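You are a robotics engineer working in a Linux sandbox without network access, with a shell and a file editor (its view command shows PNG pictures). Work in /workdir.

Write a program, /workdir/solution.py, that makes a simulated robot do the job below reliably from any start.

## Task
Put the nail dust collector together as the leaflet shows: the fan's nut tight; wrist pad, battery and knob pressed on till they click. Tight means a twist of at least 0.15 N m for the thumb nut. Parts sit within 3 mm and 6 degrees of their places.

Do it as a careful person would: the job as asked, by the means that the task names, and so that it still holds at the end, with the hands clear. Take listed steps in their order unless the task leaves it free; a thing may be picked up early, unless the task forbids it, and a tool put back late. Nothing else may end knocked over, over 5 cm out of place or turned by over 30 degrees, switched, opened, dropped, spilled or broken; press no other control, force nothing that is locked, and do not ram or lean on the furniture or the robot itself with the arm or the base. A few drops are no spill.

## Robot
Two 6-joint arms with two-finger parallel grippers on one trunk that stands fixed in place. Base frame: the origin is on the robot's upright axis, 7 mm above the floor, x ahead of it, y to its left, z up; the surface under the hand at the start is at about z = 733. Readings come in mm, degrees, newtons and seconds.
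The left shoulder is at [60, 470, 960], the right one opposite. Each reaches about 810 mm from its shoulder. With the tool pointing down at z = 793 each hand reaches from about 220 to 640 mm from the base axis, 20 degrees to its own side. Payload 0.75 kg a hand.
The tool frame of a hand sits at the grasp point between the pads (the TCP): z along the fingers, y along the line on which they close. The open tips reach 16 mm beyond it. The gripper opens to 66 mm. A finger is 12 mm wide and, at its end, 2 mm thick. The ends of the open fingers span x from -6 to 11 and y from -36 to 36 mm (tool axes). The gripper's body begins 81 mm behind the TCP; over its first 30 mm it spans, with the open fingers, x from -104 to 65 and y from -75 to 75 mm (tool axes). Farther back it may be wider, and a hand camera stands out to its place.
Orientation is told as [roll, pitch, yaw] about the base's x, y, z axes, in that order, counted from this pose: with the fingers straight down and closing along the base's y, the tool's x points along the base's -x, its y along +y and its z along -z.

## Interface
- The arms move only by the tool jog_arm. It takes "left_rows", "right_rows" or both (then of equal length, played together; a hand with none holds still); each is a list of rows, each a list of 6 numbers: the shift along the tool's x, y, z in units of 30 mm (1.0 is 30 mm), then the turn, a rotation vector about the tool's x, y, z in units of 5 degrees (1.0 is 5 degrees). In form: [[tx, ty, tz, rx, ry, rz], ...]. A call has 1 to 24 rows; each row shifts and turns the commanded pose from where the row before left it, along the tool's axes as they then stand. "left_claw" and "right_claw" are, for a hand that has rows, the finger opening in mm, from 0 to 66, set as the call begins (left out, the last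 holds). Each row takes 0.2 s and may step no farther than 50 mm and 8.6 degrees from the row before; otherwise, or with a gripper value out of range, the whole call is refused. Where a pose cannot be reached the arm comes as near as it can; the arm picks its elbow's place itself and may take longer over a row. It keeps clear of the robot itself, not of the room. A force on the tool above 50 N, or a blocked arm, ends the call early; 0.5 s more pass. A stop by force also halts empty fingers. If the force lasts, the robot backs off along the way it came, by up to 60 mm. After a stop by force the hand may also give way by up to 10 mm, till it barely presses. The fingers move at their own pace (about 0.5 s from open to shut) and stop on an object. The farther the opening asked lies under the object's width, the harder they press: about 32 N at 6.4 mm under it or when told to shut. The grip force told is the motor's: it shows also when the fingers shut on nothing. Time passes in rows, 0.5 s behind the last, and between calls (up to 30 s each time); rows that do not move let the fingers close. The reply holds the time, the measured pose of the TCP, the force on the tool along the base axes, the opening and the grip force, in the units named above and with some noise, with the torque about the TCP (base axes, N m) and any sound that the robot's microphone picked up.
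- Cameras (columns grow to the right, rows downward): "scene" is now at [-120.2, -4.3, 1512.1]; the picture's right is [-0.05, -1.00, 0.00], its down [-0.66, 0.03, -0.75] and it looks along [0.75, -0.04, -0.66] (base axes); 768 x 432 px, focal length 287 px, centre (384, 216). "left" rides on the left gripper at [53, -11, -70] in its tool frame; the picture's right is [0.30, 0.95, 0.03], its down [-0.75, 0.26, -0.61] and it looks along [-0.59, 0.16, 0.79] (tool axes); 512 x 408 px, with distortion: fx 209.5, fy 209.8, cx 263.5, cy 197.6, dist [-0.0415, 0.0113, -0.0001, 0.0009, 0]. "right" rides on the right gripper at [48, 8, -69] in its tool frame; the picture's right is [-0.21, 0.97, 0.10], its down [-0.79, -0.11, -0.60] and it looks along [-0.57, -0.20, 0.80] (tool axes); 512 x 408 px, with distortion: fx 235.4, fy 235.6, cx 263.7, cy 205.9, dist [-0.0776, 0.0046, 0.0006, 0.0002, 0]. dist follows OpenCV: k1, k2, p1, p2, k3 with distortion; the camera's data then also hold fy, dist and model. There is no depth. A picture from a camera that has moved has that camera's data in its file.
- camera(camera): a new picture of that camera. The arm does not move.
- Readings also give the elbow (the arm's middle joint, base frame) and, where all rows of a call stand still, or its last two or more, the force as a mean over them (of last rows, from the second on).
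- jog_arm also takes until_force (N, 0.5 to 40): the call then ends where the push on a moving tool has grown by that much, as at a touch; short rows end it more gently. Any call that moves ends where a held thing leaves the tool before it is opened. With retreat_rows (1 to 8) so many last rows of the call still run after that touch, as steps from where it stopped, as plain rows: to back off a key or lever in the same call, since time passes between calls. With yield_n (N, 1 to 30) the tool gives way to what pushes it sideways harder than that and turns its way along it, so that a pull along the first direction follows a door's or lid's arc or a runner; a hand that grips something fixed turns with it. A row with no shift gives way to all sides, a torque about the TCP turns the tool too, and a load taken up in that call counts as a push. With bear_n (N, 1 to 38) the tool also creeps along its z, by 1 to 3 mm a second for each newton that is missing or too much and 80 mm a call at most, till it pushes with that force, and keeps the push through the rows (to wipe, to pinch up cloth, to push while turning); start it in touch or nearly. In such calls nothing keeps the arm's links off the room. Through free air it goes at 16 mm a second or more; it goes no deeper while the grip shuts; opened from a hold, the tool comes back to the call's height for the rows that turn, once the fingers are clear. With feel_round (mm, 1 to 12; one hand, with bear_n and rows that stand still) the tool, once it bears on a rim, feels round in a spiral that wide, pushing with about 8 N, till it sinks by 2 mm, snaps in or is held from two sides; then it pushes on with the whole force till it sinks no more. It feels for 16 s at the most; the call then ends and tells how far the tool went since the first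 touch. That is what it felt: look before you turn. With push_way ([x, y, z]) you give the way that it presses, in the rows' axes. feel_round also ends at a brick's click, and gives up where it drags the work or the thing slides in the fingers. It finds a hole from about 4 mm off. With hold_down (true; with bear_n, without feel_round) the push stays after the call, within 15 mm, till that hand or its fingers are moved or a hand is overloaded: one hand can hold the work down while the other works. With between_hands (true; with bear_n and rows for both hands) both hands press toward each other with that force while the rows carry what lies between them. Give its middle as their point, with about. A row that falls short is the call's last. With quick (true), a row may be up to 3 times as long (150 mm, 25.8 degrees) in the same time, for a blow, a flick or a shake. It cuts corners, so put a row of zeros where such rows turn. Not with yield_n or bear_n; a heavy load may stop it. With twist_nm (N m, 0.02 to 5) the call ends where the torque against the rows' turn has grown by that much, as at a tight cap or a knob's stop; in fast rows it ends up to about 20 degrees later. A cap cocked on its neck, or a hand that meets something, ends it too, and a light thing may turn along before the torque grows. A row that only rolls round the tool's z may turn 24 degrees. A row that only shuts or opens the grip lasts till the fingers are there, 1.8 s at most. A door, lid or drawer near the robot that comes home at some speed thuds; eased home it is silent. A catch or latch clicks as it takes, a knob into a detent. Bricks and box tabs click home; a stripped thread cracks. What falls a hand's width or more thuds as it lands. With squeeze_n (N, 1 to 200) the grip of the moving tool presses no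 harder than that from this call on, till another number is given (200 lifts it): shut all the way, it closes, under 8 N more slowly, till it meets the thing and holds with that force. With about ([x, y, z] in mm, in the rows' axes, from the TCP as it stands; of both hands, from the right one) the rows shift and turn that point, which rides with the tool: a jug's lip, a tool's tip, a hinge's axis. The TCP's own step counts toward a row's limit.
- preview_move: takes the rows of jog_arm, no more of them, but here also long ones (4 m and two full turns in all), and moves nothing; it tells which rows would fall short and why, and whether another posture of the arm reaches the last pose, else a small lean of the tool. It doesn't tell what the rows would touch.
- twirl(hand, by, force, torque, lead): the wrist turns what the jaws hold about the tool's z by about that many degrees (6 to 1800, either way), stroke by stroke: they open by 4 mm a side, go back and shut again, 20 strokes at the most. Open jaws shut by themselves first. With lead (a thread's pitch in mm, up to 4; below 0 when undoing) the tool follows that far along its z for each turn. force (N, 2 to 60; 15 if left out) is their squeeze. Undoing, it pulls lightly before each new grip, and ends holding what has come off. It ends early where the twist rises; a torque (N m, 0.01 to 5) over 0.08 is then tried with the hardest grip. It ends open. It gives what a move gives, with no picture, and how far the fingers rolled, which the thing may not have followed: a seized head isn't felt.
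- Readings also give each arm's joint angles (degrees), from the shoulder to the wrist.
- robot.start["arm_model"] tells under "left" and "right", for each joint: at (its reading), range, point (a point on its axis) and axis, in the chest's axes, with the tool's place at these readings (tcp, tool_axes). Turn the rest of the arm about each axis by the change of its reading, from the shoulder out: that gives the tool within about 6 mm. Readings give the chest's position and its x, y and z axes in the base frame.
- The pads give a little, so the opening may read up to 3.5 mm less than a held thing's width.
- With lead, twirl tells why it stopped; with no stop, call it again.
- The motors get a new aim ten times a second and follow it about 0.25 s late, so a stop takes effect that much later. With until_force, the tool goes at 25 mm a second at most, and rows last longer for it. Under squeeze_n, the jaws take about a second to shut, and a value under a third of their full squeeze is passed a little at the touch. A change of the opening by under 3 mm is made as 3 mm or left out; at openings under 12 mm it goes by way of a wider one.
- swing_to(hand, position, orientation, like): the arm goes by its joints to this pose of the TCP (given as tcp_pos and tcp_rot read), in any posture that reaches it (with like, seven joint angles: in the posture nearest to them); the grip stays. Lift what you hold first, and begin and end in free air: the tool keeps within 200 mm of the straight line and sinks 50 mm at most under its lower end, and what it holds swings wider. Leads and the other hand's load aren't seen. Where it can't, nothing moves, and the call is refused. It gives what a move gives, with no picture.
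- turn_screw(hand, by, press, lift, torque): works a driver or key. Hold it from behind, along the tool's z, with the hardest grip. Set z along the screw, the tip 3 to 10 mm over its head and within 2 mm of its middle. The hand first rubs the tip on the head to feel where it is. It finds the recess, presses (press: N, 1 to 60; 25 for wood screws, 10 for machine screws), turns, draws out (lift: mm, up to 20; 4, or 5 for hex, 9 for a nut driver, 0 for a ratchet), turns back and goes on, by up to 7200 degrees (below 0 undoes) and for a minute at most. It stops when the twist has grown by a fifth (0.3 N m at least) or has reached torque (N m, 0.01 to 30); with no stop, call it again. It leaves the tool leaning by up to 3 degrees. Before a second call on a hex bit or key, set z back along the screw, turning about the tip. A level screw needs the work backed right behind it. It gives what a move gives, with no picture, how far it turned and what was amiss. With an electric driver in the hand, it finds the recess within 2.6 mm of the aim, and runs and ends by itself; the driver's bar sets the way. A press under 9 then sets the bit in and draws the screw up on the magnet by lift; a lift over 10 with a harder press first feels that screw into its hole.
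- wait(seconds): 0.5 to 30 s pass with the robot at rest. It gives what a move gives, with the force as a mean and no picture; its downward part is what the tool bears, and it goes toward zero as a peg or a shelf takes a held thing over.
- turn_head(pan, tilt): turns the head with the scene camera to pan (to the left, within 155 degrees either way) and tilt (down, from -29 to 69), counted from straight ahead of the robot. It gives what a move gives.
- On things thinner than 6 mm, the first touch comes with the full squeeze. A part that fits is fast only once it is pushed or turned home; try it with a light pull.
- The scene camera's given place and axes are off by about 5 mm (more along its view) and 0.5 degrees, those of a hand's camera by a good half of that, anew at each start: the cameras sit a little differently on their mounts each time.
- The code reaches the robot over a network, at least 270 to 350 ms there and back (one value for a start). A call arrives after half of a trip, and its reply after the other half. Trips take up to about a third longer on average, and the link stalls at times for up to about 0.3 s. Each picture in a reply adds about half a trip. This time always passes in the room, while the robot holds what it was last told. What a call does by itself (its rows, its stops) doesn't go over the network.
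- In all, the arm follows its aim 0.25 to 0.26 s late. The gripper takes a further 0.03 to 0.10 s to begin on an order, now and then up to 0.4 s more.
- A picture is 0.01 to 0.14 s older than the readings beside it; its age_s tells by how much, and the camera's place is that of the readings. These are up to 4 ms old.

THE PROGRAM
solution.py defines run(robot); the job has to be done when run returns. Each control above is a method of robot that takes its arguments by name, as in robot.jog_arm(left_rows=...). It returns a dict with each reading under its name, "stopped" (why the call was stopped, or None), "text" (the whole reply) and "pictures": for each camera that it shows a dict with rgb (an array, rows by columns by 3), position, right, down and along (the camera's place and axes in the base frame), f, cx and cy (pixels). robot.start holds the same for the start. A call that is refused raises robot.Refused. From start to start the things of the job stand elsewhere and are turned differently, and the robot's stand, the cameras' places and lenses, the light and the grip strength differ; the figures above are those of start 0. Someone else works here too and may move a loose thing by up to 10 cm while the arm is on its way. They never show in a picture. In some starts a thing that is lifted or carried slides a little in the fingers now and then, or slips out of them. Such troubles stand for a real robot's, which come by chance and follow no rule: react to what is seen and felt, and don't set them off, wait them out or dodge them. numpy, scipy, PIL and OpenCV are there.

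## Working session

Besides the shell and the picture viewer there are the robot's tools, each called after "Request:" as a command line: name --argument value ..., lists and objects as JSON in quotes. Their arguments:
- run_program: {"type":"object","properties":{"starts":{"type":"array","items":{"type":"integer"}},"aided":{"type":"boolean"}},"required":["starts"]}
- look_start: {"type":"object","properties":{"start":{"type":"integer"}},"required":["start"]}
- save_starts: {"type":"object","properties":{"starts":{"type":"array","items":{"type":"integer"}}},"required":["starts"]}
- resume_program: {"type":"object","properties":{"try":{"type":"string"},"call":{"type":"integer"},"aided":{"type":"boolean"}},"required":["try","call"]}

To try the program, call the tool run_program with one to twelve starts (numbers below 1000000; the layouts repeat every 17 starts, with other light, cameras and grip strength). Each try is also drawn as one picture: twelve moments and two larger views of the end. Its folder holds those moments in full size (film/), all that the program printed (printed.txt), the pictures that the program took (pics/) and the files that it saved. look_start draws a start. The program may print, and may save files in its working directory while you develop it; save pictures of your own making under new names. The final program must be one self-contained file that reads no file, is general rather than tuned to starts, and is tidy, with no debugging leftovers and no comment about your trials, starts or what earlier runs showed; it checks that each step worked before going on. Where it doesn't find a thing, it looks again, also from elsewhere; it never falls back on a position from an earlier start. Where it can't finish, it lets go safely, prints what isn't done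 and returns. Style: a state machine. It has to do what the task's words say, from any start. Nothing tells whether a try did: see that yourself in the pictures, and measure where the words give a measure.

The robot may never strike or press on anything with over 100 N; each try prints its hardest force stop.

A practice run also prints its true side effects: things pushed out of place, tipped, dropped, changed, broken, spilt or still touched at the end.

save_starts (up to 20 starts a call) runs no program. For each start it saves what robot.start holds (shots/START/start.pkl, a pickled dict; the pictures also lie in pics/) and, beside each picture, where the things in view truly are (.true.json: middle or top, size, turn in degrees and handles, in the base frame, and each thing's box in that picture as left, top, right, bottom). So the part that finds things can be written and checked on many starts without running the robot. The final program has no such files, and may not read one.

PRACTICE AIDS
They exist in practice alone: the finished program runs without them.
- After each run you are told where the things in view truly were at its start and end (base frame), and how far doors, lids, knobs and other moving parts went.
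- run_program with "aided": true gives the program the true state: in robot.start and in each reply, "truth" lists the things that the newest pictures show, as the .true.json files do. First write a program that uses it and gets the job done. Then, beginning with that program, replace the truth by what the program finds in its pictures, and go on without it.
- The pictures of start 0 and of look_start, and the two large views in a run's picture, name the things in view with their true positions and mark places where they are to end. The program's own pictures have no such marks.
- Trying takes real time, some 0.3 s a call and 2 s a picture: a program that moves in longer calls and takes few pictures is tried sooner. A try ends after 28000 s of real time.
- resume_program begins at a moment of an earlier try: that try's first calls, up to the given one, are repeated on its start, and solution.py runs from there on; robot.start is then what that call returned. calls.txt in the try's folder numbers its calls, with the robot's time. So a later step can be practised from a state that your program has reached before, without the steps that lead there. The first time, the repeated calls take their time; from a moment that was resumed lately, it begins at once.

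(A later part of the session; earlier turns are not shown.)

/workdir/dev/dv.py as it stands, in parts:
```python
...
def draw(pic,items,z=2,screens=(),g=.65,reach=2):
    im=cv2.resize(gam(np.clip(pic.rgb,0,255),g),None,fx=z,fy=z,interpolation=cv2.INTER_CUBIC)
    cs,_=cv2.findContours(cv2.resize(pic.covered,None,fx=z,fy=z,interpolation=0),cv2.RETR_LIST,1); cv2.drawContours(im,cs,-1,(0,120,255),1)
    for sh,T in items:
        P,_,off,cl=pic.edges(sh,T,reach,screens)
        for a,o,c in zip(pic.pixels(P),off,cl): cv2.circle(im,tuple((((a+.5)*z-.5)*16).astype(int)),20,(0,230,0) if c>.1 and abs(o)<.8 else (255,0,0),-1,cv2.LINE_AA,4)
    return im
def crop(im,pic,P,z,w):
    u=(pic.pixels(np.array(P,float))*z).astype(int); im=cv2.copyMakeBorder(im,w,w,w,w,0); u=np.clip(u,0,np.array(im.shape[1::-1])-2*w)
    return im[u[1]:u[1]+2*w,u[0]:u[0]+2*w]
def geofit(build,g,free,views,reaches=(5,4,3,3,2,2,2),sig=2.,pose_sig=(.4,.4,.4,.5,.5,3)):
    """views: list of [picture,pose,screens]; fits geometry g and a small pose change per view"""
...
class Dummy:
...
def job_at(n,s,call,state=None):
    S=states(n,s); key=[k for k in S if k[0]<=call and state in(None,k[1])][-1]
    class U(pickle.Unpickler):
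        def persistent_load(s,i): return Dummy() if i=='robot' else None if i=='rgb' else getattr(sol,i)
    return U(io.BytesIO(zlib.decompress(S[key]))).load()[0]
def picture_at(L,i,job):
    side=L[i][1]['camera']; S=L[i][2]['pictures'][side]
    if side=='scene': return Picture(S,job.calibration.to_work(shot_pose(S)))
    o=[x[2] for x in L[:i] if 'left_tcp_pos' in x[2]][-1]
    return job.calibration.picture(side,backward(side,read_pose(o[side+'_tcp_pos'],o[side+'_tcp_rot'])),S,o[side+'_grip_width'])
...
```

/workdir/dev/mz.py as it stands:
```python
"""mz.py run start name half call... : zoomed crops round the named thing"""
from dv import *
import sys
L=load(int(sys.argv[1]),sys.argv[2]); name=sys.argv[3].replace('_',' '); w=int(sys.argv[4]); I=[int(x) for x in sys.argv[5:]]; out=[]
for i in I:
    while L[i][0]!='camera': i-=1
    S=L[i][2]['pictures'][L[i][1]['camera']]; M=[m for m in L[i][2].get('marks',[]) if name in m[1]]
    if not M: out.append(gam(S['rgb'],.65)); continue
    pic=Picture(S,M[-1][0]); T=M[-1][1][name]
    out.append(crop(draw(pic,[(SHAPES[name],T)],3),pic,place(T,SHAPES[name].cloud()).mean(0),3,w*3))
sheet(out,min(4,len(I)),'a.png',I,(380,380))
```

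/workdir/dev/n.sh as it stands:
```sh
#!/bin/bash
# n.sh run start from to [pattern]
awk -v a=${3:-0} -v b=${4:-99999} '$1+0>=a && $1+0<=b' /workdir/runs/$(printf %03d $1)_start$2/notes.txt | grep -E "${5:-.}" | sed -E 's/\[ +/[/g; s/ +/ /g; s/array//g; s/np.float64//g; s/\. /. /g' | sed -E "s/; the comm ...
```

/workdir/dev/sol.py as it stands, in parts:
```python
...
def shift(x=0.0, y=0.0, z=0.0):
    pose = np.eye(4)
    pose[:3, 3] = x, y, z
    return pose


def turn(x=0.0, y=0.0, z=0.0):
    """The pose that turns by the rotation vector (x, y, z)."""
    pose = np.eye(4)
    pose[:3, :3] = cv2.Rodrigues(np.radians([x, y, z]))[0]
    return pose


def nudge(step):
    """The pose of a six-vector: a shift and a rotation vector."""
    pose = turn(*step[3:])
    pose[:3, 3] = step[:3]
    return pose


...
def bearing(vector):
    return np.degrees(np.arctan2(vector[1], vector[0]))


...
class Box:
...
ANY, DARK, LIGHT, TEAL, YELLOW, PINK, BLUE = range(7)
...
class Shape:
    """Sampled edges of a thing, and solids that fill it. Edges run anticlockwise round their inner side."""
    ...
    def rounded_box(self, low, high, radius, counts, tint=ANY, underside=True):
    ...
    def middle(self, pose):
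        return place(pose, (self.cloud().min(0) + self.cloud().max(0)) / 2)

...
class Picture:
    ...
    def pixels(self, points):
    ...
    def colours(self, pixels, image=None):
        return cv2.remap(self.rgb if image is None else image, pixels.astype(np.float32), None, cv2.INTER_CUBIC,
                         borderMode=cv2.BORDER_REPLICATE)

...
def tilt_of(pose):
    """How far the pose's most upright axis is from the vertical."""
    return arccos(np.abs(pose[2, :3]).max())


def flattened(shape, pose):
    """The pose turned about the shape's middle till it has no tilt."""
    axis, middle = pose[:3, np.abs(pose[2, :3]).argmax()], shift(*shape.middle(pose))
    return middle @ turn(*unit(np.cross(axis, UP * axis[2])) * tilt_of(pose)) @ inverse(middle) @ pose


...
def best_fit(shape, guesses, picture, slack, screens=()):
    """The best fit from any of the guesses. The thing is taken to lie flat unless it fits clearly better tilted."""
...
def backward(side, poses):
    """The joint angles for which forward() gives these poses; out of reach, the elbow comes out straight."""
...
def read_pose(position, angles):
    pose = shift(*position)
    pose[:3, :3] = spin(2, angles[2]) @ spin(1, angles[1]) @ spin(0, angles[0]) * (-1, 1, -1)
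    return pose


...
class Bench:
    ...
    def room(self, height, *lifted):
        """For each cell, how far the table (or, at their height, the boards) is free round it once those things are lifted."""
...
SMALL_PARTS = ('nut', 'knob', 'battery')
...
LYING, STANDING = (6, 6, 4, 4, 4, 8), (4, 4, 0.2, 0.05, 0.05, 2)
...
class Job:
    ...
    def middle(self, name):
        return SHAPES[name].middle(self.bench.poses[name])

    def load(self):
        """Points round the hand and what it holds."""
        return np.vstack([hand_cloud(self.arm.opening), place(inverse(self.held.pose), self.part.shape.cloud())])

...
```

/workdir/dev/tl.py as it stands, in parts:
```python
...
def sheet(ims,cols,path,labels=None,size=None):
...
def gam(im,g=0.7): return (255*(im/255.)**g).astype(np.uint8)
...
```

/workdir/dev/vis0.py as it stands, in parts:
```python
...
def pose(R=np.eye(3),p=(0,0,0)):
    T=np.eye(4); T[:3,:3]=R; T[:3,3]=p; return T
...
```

View /workdir/pics/a.png

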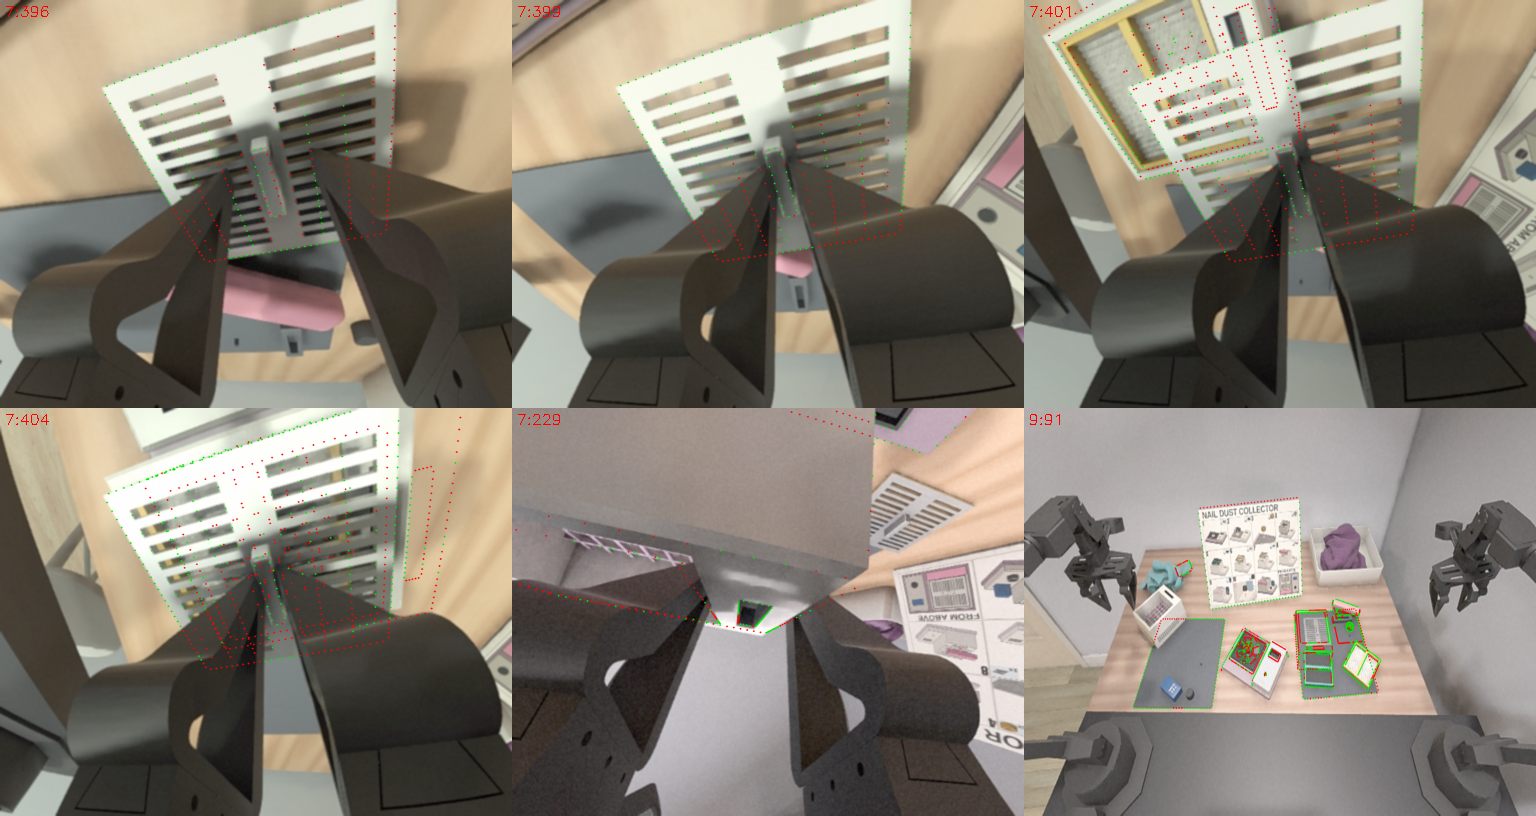

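```bash
cd /workdir/dev; cat > ov.py <<'E'
from dv import *
def maps(job,*lift):
    b=job.bench; G=np.stack(np.meshgrid(np.arange(200,840,4.),np.arange(-640,640,4.),[0],indexing='ij'),-1)[:,:,0]
    im=gam(b.overview.colours(b.overview.pixels(G)).clip(0,255),.8); m=np.zeros_like(im); m[b.table>0]=(90,0,0); m[b.wood>0]=(200,160,90); m[b.slate>0]=(90,110,130); m[b.loose>0]=(255,255,255)
    m[b.room(0,*lift)>0]=(120,220,120)
    return np.vstack([im[::-1,::-1],m[::-1,::-1]])
def with_overview(r,s,i,st=None):
    L=load(r,s); job=job_at(r,s,i,st); k=max(k for k in range(min(i+1,len(L))) if L[k][0]=='camera' and L[k][1]['camera']=='scene')
    job.bench.overview=picture_at(L,k,job); return job,L
if __name__=='__main__':
    ims=[]
    for s,i in ((9,91),(2,46),(1,501),(5,104)):
        job,L=with_overview(32,s,i); ims.append(maps(job,'base',*SMALL_PARTS))
        print(s,{t['name']:(t['centre'],t['size'],t['yaw']) for x in L for t in x[2].get('truth',[]) if 'tub' in t['name']})
    sheet(ims,4,'a.png',[9,2,1,5],(480,480))
E
python ov.py
```

```text
9 {'white laundry tub': ([803.0, -315.0, 778.0], [313.0, 248.0, 74.0], -86.0)}
2 {}
1 {'white laundry tub': ([876.0, -422.0, 771.0], [339.0, 244.0, 71.0], -87.0)}
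5 {}
```

View /workdir/pics/a.png

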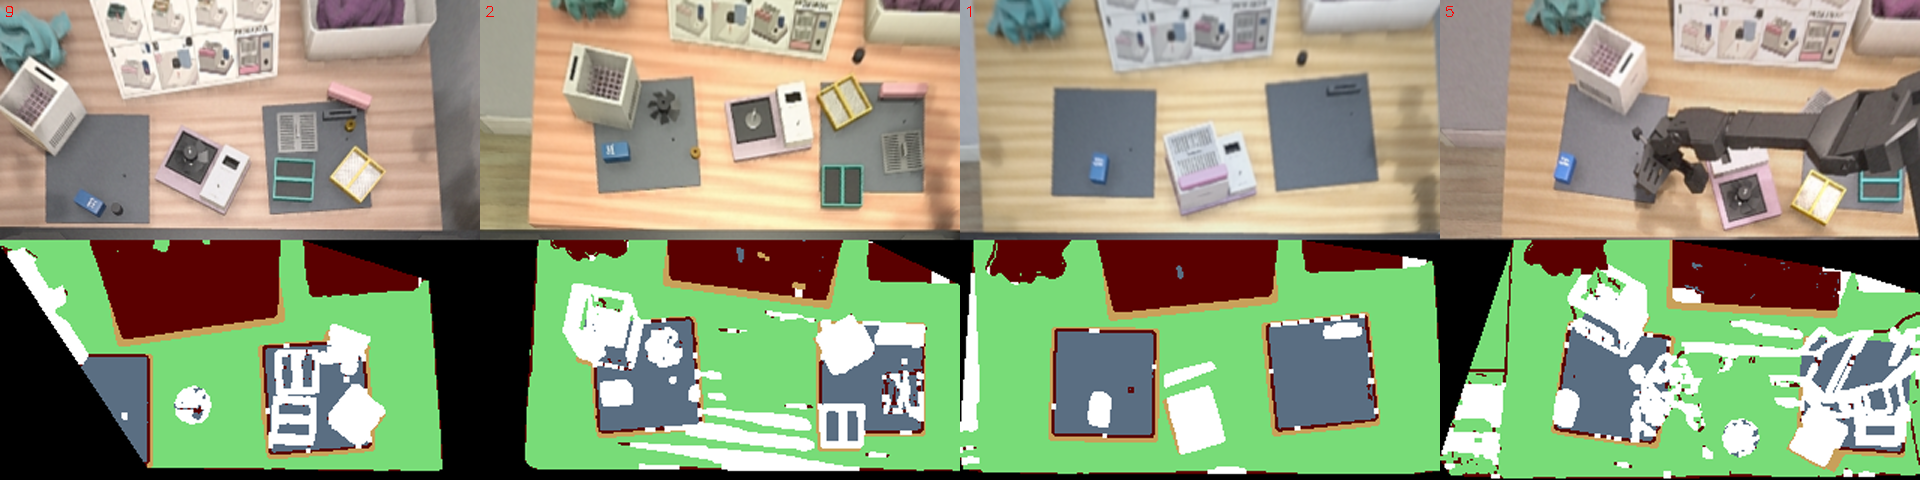

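```bash
cd /workdir/dev; ./n.sh 32 3 441 452 | cut -c1-120;  ./n.sh 32 8 456 464 | cut -c1-120; cat ../runs/032_start*/notes.txt | grep settled | awk '{print $3}' | sort -n | uniq -c | tr '\n' ' '; python mz.py 32 7 pad 130 427 429 432 436
```

```text
441 moved 100111 [-0.3 1.6 -2.2 -1.1 0.8 0 ]
442 moved 000111 [-3.1 -2.1 -2.4 -1.8 0.5 -0.8]
443 moved 111111 [-1.2 1.1 -2.4 0.1 0.4 0.3]
444 moved 100111 [0.1 1.1 -2.8 -0.6 0.2 0.2]
444 settled 11 [0.1 1.1 -2.8 -0.6 0.2 0.2]
445 track battery 0.81 0.84 124 all 0.68 248 [-0.6 0.8 -1.7 -1.5 -0.6 -3.3]
445 miss [-2.5 -1.7 -1.3 -2.9 -0.9 -1.9]
446 moved 101101 [3.8 1.3 0.4 -0.7 1.4 1.1]
447 moved 100101 [1.5 1.4 -0.2 -0.5 2.2 1. ]
448 moved 100001 [1.2 1.3 0 -0.6 1.7 0.6]
449 moved 100001 [0 1.2 0.1 -0.6 1.8 0.4]
449 settled 4 [0 1.2 0.1 -0.6 1.8 0.4]
450 == lift battery left
452 hold (0, 0) 0.14 0.96 97 [-4.7 -1.5 -2.6 -3.6 2.1 3.7] w 37.40
452 {'name': 'blue battery pack', 'centre': [346.0, 174.0, 809.0], 'size': [37.0, 22.0, 65.0], 'yaw': -173.0, 'tilt': 90
452 == set_down battery left
452 set down [345. 15. 0 0 0 160.]
457 track battery 0.68 0.65 124 all 0.63 124 [1.5 7.8 2.3 0 -0.2 0 ]
457 == prepare battery left
457 relay inf 10.46 477
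457 plan 10.46 left tilt 50.00 lean 0 at [0 -5.1 59.4]
457 == pick battery left
460 track battery 0.52 0.85 124 all 0.96 100 [-2.1 -10.3 -2.4 -7.3 1. 2.5]
460 miss [9. -1.4 -21.6 3.1 -7.4 1.2]
461 moved 111111 [13.6 3.7 20.3 0 -3.3 2.5]
462 moved 111111 [-3.9 0.1 0.9 1.1 0.1 -0.6]
463 moved 100111 [-2. 2.2 -3.4 2.4 0.3 1. ]
464 moved 100111 [0.4 2. -1.2 1.8 -0.3 1.3]
      2 0      27 1      15 2      28 3      29 4      25 5      11 6      10 7       4 8       2 9       3 10       6 11 
```

View /workdir/pics/a.png

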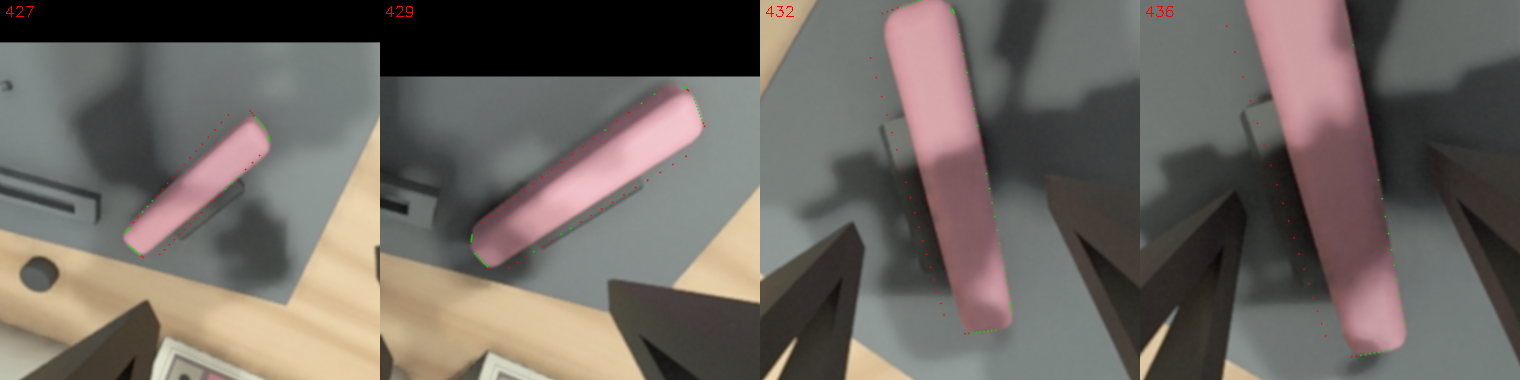

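```bash
cd /workdir/dev; cat > lagst.py <<'E'
from dv import *
def aims(L):
    A={}; out={}
    for i,(n,k,o) in enumerate(L):
        if n=='swing_to': A[k['hand']]=read_pose(k['position'],k['orientation'])
        if n=='jog_arm':
            s='left' if 'left_rows' in k else 'right'
            if s not in A: continue
            for r in k[s+'_rows']: A[s]=A[s]@nudge(np.multiply(r,(30,30,30,5,5,5)))
            out[i]=(s,backward(s,A[s]),backward(s,read_pose(o[s+'_tcp_pos'],o[s+'_tcp_rot'])),o[s+'_wrist_force'])
    return out
def stat(runs):
    D={0:[[] for _ in range(6)],1:[[] for _ in range(6)]}; M={0:[[] for _ in range(6)],1:[[] for _ in range(6)]}; U=[[] for _ in range(6)]; n=[]
    for r,s in runs:
        L=load(r,s); A=aims(L); prev={}
        for l in open(f'/workdir/runs/{r:03d}_start{s}/notes.txt'):
            w=l.split()
            if len(w)>2 and w[1]=='settled': prev={}; n.append(int(w[2]))
            if len(w)>2 and w[1]=='moved' and int(w[0]) in A:
                i=int(w[0]); lag=A[i][2]-A[i][1]; k=int(w[2][1])
                for j in range(6):
                    if w[2][j]=='1':
                        M[k][j].append(lag[j])
                        if (k,j) in prev: D[k][j].append(lag[j]-prev[k,j])
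                        prev[k,j]=lag[j]
                    elif i-1 in A: U[j].append(A[i][2][j]-A[i-1][2][j])
    print(runs,'attempts',np.mean(n),len(n))
    for k in (0,1): print(' ',k,'mean',np.array([np.mean(x) for x in M[k]]),'sd',np.array([np.std(x) for x in M[k]]),'rep',np.array([np.std(x)/1.41 for x in D[k]]))
    print('   unmoved',np.array([np.std(x) for x in U]))
if __name__=='__main__':
    stat([(25,0),(22,0),(26,0),(27,0),(29,0),(24,6),(24,11),(24,14),(24,15)]); stat([(32,s) for s in (1,3,6,7,8)])
    L=load(32,8); A=aims(L)
    for i in (458,459,461,462,463): print(i,A[i][2].round(1),(A[i][2]-A[i][1]).round(1),A[i][3],L[i][2]['left_grip_width'])
    L=load(32,3); A=aims(L)
    for i in range(433,445,2): print(i,A[i][2].round(1),(A[i][2]-A[i][1]).round(1),A[i][3],L[i][2]['left_grip_width'])
E
python lagst.py
```

```text
[(25, 0), (22, 0), (26, 0), (27, 0), (29, 0), (24, 6), (24, 11), (24, 14), (24, 15)] attempts 2.6176470588235294 34
  0 mean [ nan  nan 0.04 0.09 0.09 0.07] sd [ nan  nan 0.13 0.13 0.22 0.21] rep [ nan  nan 0.14 0.18 0.21 0.15]
  1 mean [ 0.15  0.23  0.23  0.03 -0.04  0.08] sd [0.11 0.09 0.22 0.05 0.2  0.23] rep [nan nan nan nan nan nan]
   unmoved [0.06 0.12 0.17 0.13 0.   0.16]
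[(32, 1), (32, 3), (32, 6), (32, 7), (32, 8)] attempts 4.046052631578948 152
  0 mean [ 0.17   nan -0.21 -0.17  0.27  0.23] sd [0.26  nan 0.61 0.29 0.34 0.41] rep [0.1   nan 0.27 0.17 0.26 0.21]
  1 mean [ 0.16  0.22 -0.15 -0.14  0.22  0.15] sd [0.16 0.46 0.43 0.3  0.33 0.38] rep [0.11 0.35 0.15 0.33 0.24 0.31]
   unmoved [0.06 0.12 0.19 0.15 0.23 0.18]
458 [  1.2  25.1 126.3 -78.8  36.5 -45.9] [-0.3  0.2 -0.2  0.1  0.3  0.1] [-0.2, -1.1, 1.5] 60.1
459 [ -0.1  29.2 125.3 -84.3  35.  -40.5] [-0.2 -0.1  0.9 -0.1 -0.2 -0.2] [-3.7, 0.2, 3.4] 60.1
461 [  2.1  33.7 123.9 -95.4  42.7 -29.2] [ 0.3 -1.7 -0.6 -1.   0.7 -0.8] [0.6, 2.1, 21.3] 59.8
462 [  1.6  35.9 123.7 -91.1  42.5 -31.2] [ 0.   0.  -0.2  0.3 -0.1 -0.4] [1.9, 0.6, 1.9] 60.1
463 [  1.1  35.9 124.  -92.8  40.5 -30.9] [ 0.1  0.1  0.1 -0.1 -0.1  0.2] [1.6, 0.0, 1.8] 60.1
numpy/_core/fromnumeric.py:3860: RuntimeWarning: Mean of empty slice.
  return _methods._mean(a, axis=axis, dtype=dtype,
numpy/_core/_methods.py:144: RuntimeWarning: invalid value encountered in scalar divide
  ret = ret.dtype.type(ret / rcount)
numpy/_core/_methods.py:222: RuntimeWarning: Degrees of freedom <= 0 for slice
  ret = _var(a, axis=axis, dtype=dtype, out=out, ddof=ddof,
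numpy/_core/_methods.py:180: RuntimeWarning: invalid value encountered in divide
  arrmean = um.true_divide(arrmean, div, out=arrmean,
numpy/_core/_methods.py:214: RuntimeWarning: invalid value encountered in scalar divide
  ret = ret.dtype.type(ret / rcount)
Traceback (most recent call last):
  File "/workdir/dev/lagst.py", line 35, in <module>
    for i in range(433,445,2): print(i,A[i][2].round(1),(A[i][2]-A[i][1]).round(1),A[i][3],L[i][2]['left_grip_width'])
                                       ~^^^
KeyError: 433
```

```bash
cd /workdir/dev; cat > t1.py <<'E'
from dv import *
def mk(z0=11,r=6,tx=30,ty=4.3,tz=0,hy=13.3,hx=57.6):
    s=Shape(Box((-hx+1.8,-hy+1.8,z0+1.8),(hx-1.8,hy-1.8,30.2)),Box((-tx,-ty,tz),(tx,ty,z0+2)))
    s.rounded_box((-hx,-hy,z0),(hx,hy,32),r,(18,9,5),PINK)
    s.rounded_box((-tx,-ty,tz),(tx,ty,z0-2),.1,(12,2,3))
    return s
L=load(32,7); V=[]; job=job_at(32,7,430)
rest=shift(0,16,13.3)@turn(x=90)
for i in (427,429,432,436,444,446,449,463):
    M=[m for m in L[i][2].get('marks',[]) if 'pad' in m[1]]; T=M[-1][1]['pad']; pic=picture_at(L,i,job)
    G=[shift(*T[:2,3],5.5)@turn(z=bearing(T[:,0])+a)@shift(0,d)@rest for a in (0,180) for d in (-6,0,6,12)]+[v[1] for v in V[-1:]]
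    m=best_fit(mk(13),G,pic,LYING); V.append([pic,m.pose,()]); print(i,round(m.share,2),m.count,mk().middle(m.pose).round(1),round(bearing(m.pose[:,0])),tilt_of(m.pose).round(1))
for s in (1,6,8):
    L=load(32,s); job=job_at(32,s,999)
    for i in [i for i,x in enumerate(L) if x[0]=='camera' and x[1]['camera']!='scene' and any('pad' in m[1] for m in x[2].get('marks',[]))][:3]:
        V.append([picture_at(L,i,job),[m for m in L[i][2]['marks'] if 'pad' in m[1]][-1][1]['pad'],()])
g=geofit(mk,dict(z0=13,r=6,tx=30,ty=4.3,tz=0,hy=13.3,hx=57.6),['z0','r','tx','ty','tz','hy'],V,pose_sig=(2,2,2,.3,.3,1))
sheet([crop(draw(p,[(mk(**g),T)],3),p,mk().middle(T),3,390) for p,T,_ in V[:3]+V[9:10]],4,'a.png',list(range(4)),(400,400))
E
python t1.py
```

```text
427 0.62 84 [ 551.2 -332.    20.6] -21 4.3
429 0.83 82 [ 551.8 -332.8   19.7] -21 8.5
432 0.62 84 [ 551.3 -333.1   18.3] -21 2.4
436 0.55 84 [ 550.4 -333.1   21.9] -20 8.2
444 0.67 84 [ 551.5 -331.9   21.1] -21 5.0
446 0.9 67 [ 553.6 -332.5   17.7] -20 9.9
449 0.56 84 [ 550.7 -332.6   22.4] -21 5.8
463 0.65 84 [ 551.6 -331.8   20.7] -21 4.3
[0.86 0.91 0.57 0.57 0.89 0.92 0.63 0.86 0.94 0.67 0.91 0.92 0.95 0.69 0.92 0.94 0.94] z0=12.2, r=6.5, tx=28.6, ty=5.8, tz=1.7, hy=13.3, hx=57.6
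```

View /workdir/pics/a.png

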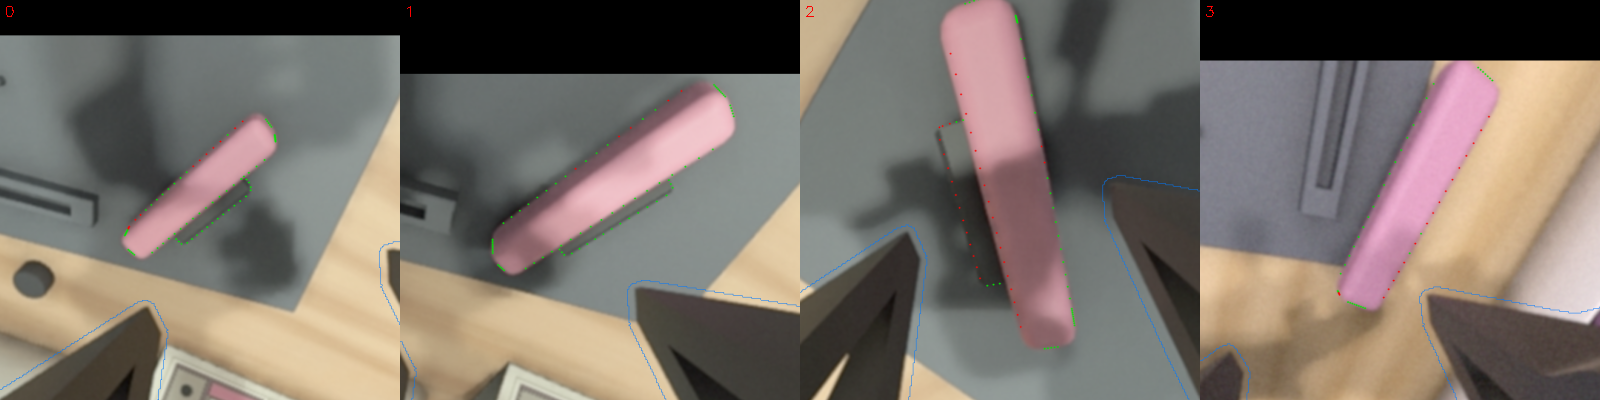

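```bash
cd /workdir/dev; cat >> t1.py <<'E'
for v in V[:8]: v[1]=shift(551,-332.6,5.5)@turn(z=-20.7)@rest
for v in V[8:]: v[1]=flattened(mk(),v[1])
for k in range(2):
  g=geofit(mk,g if k else dict(z0=11,r=6,tx=29,ty=4.3,tz=0,hy=13.3,hx=57.6),['z0','r','tx','ty','tz','hy','hx'],V,reaches=(8,7,6,5,4,3,3,2,2),pose_sig=(2,2,1,.1,.1,1))
print([mk().middle(v[1]).round(1) for v in V[:4]])
sheet([crop(draw(p,[(mk(**g),T)],3),p,mk().middle(T),3,330) for p,T,_ in V[1:4]],3,'a.png',list(range(3)),(600,600))
E
python t1.py | tail -3
```

```text
[0.82 0.96 0.76 0.62 0.9  0.87 0.7  0.88 0.92 0.7  0.85 0.91 0.98 0.72 0.92 0.64 0.97] z0=11.1, r=6.7, tx=28.6, ty=3.6, tz=0.7, hy=13.3, hx=57.8
[0.8  0.95 0.74 0.64 0.88 0.87 0.7  0.85 0.94 0.7  0.91 0.92 0.98 0.71 0.91 0.7  0.95] z0=10.9, r=7.3, tx=28.7, ty=3.4, tz=0.6, hy=13.5, hx=58.0
[array([ 551.6, -332.9,   19. ]), array([ 551.7, -333.4,   20.1]), array([ 550.9, -332.9,   19.3]), array([ 551. , -333.1,   19.8])]
```

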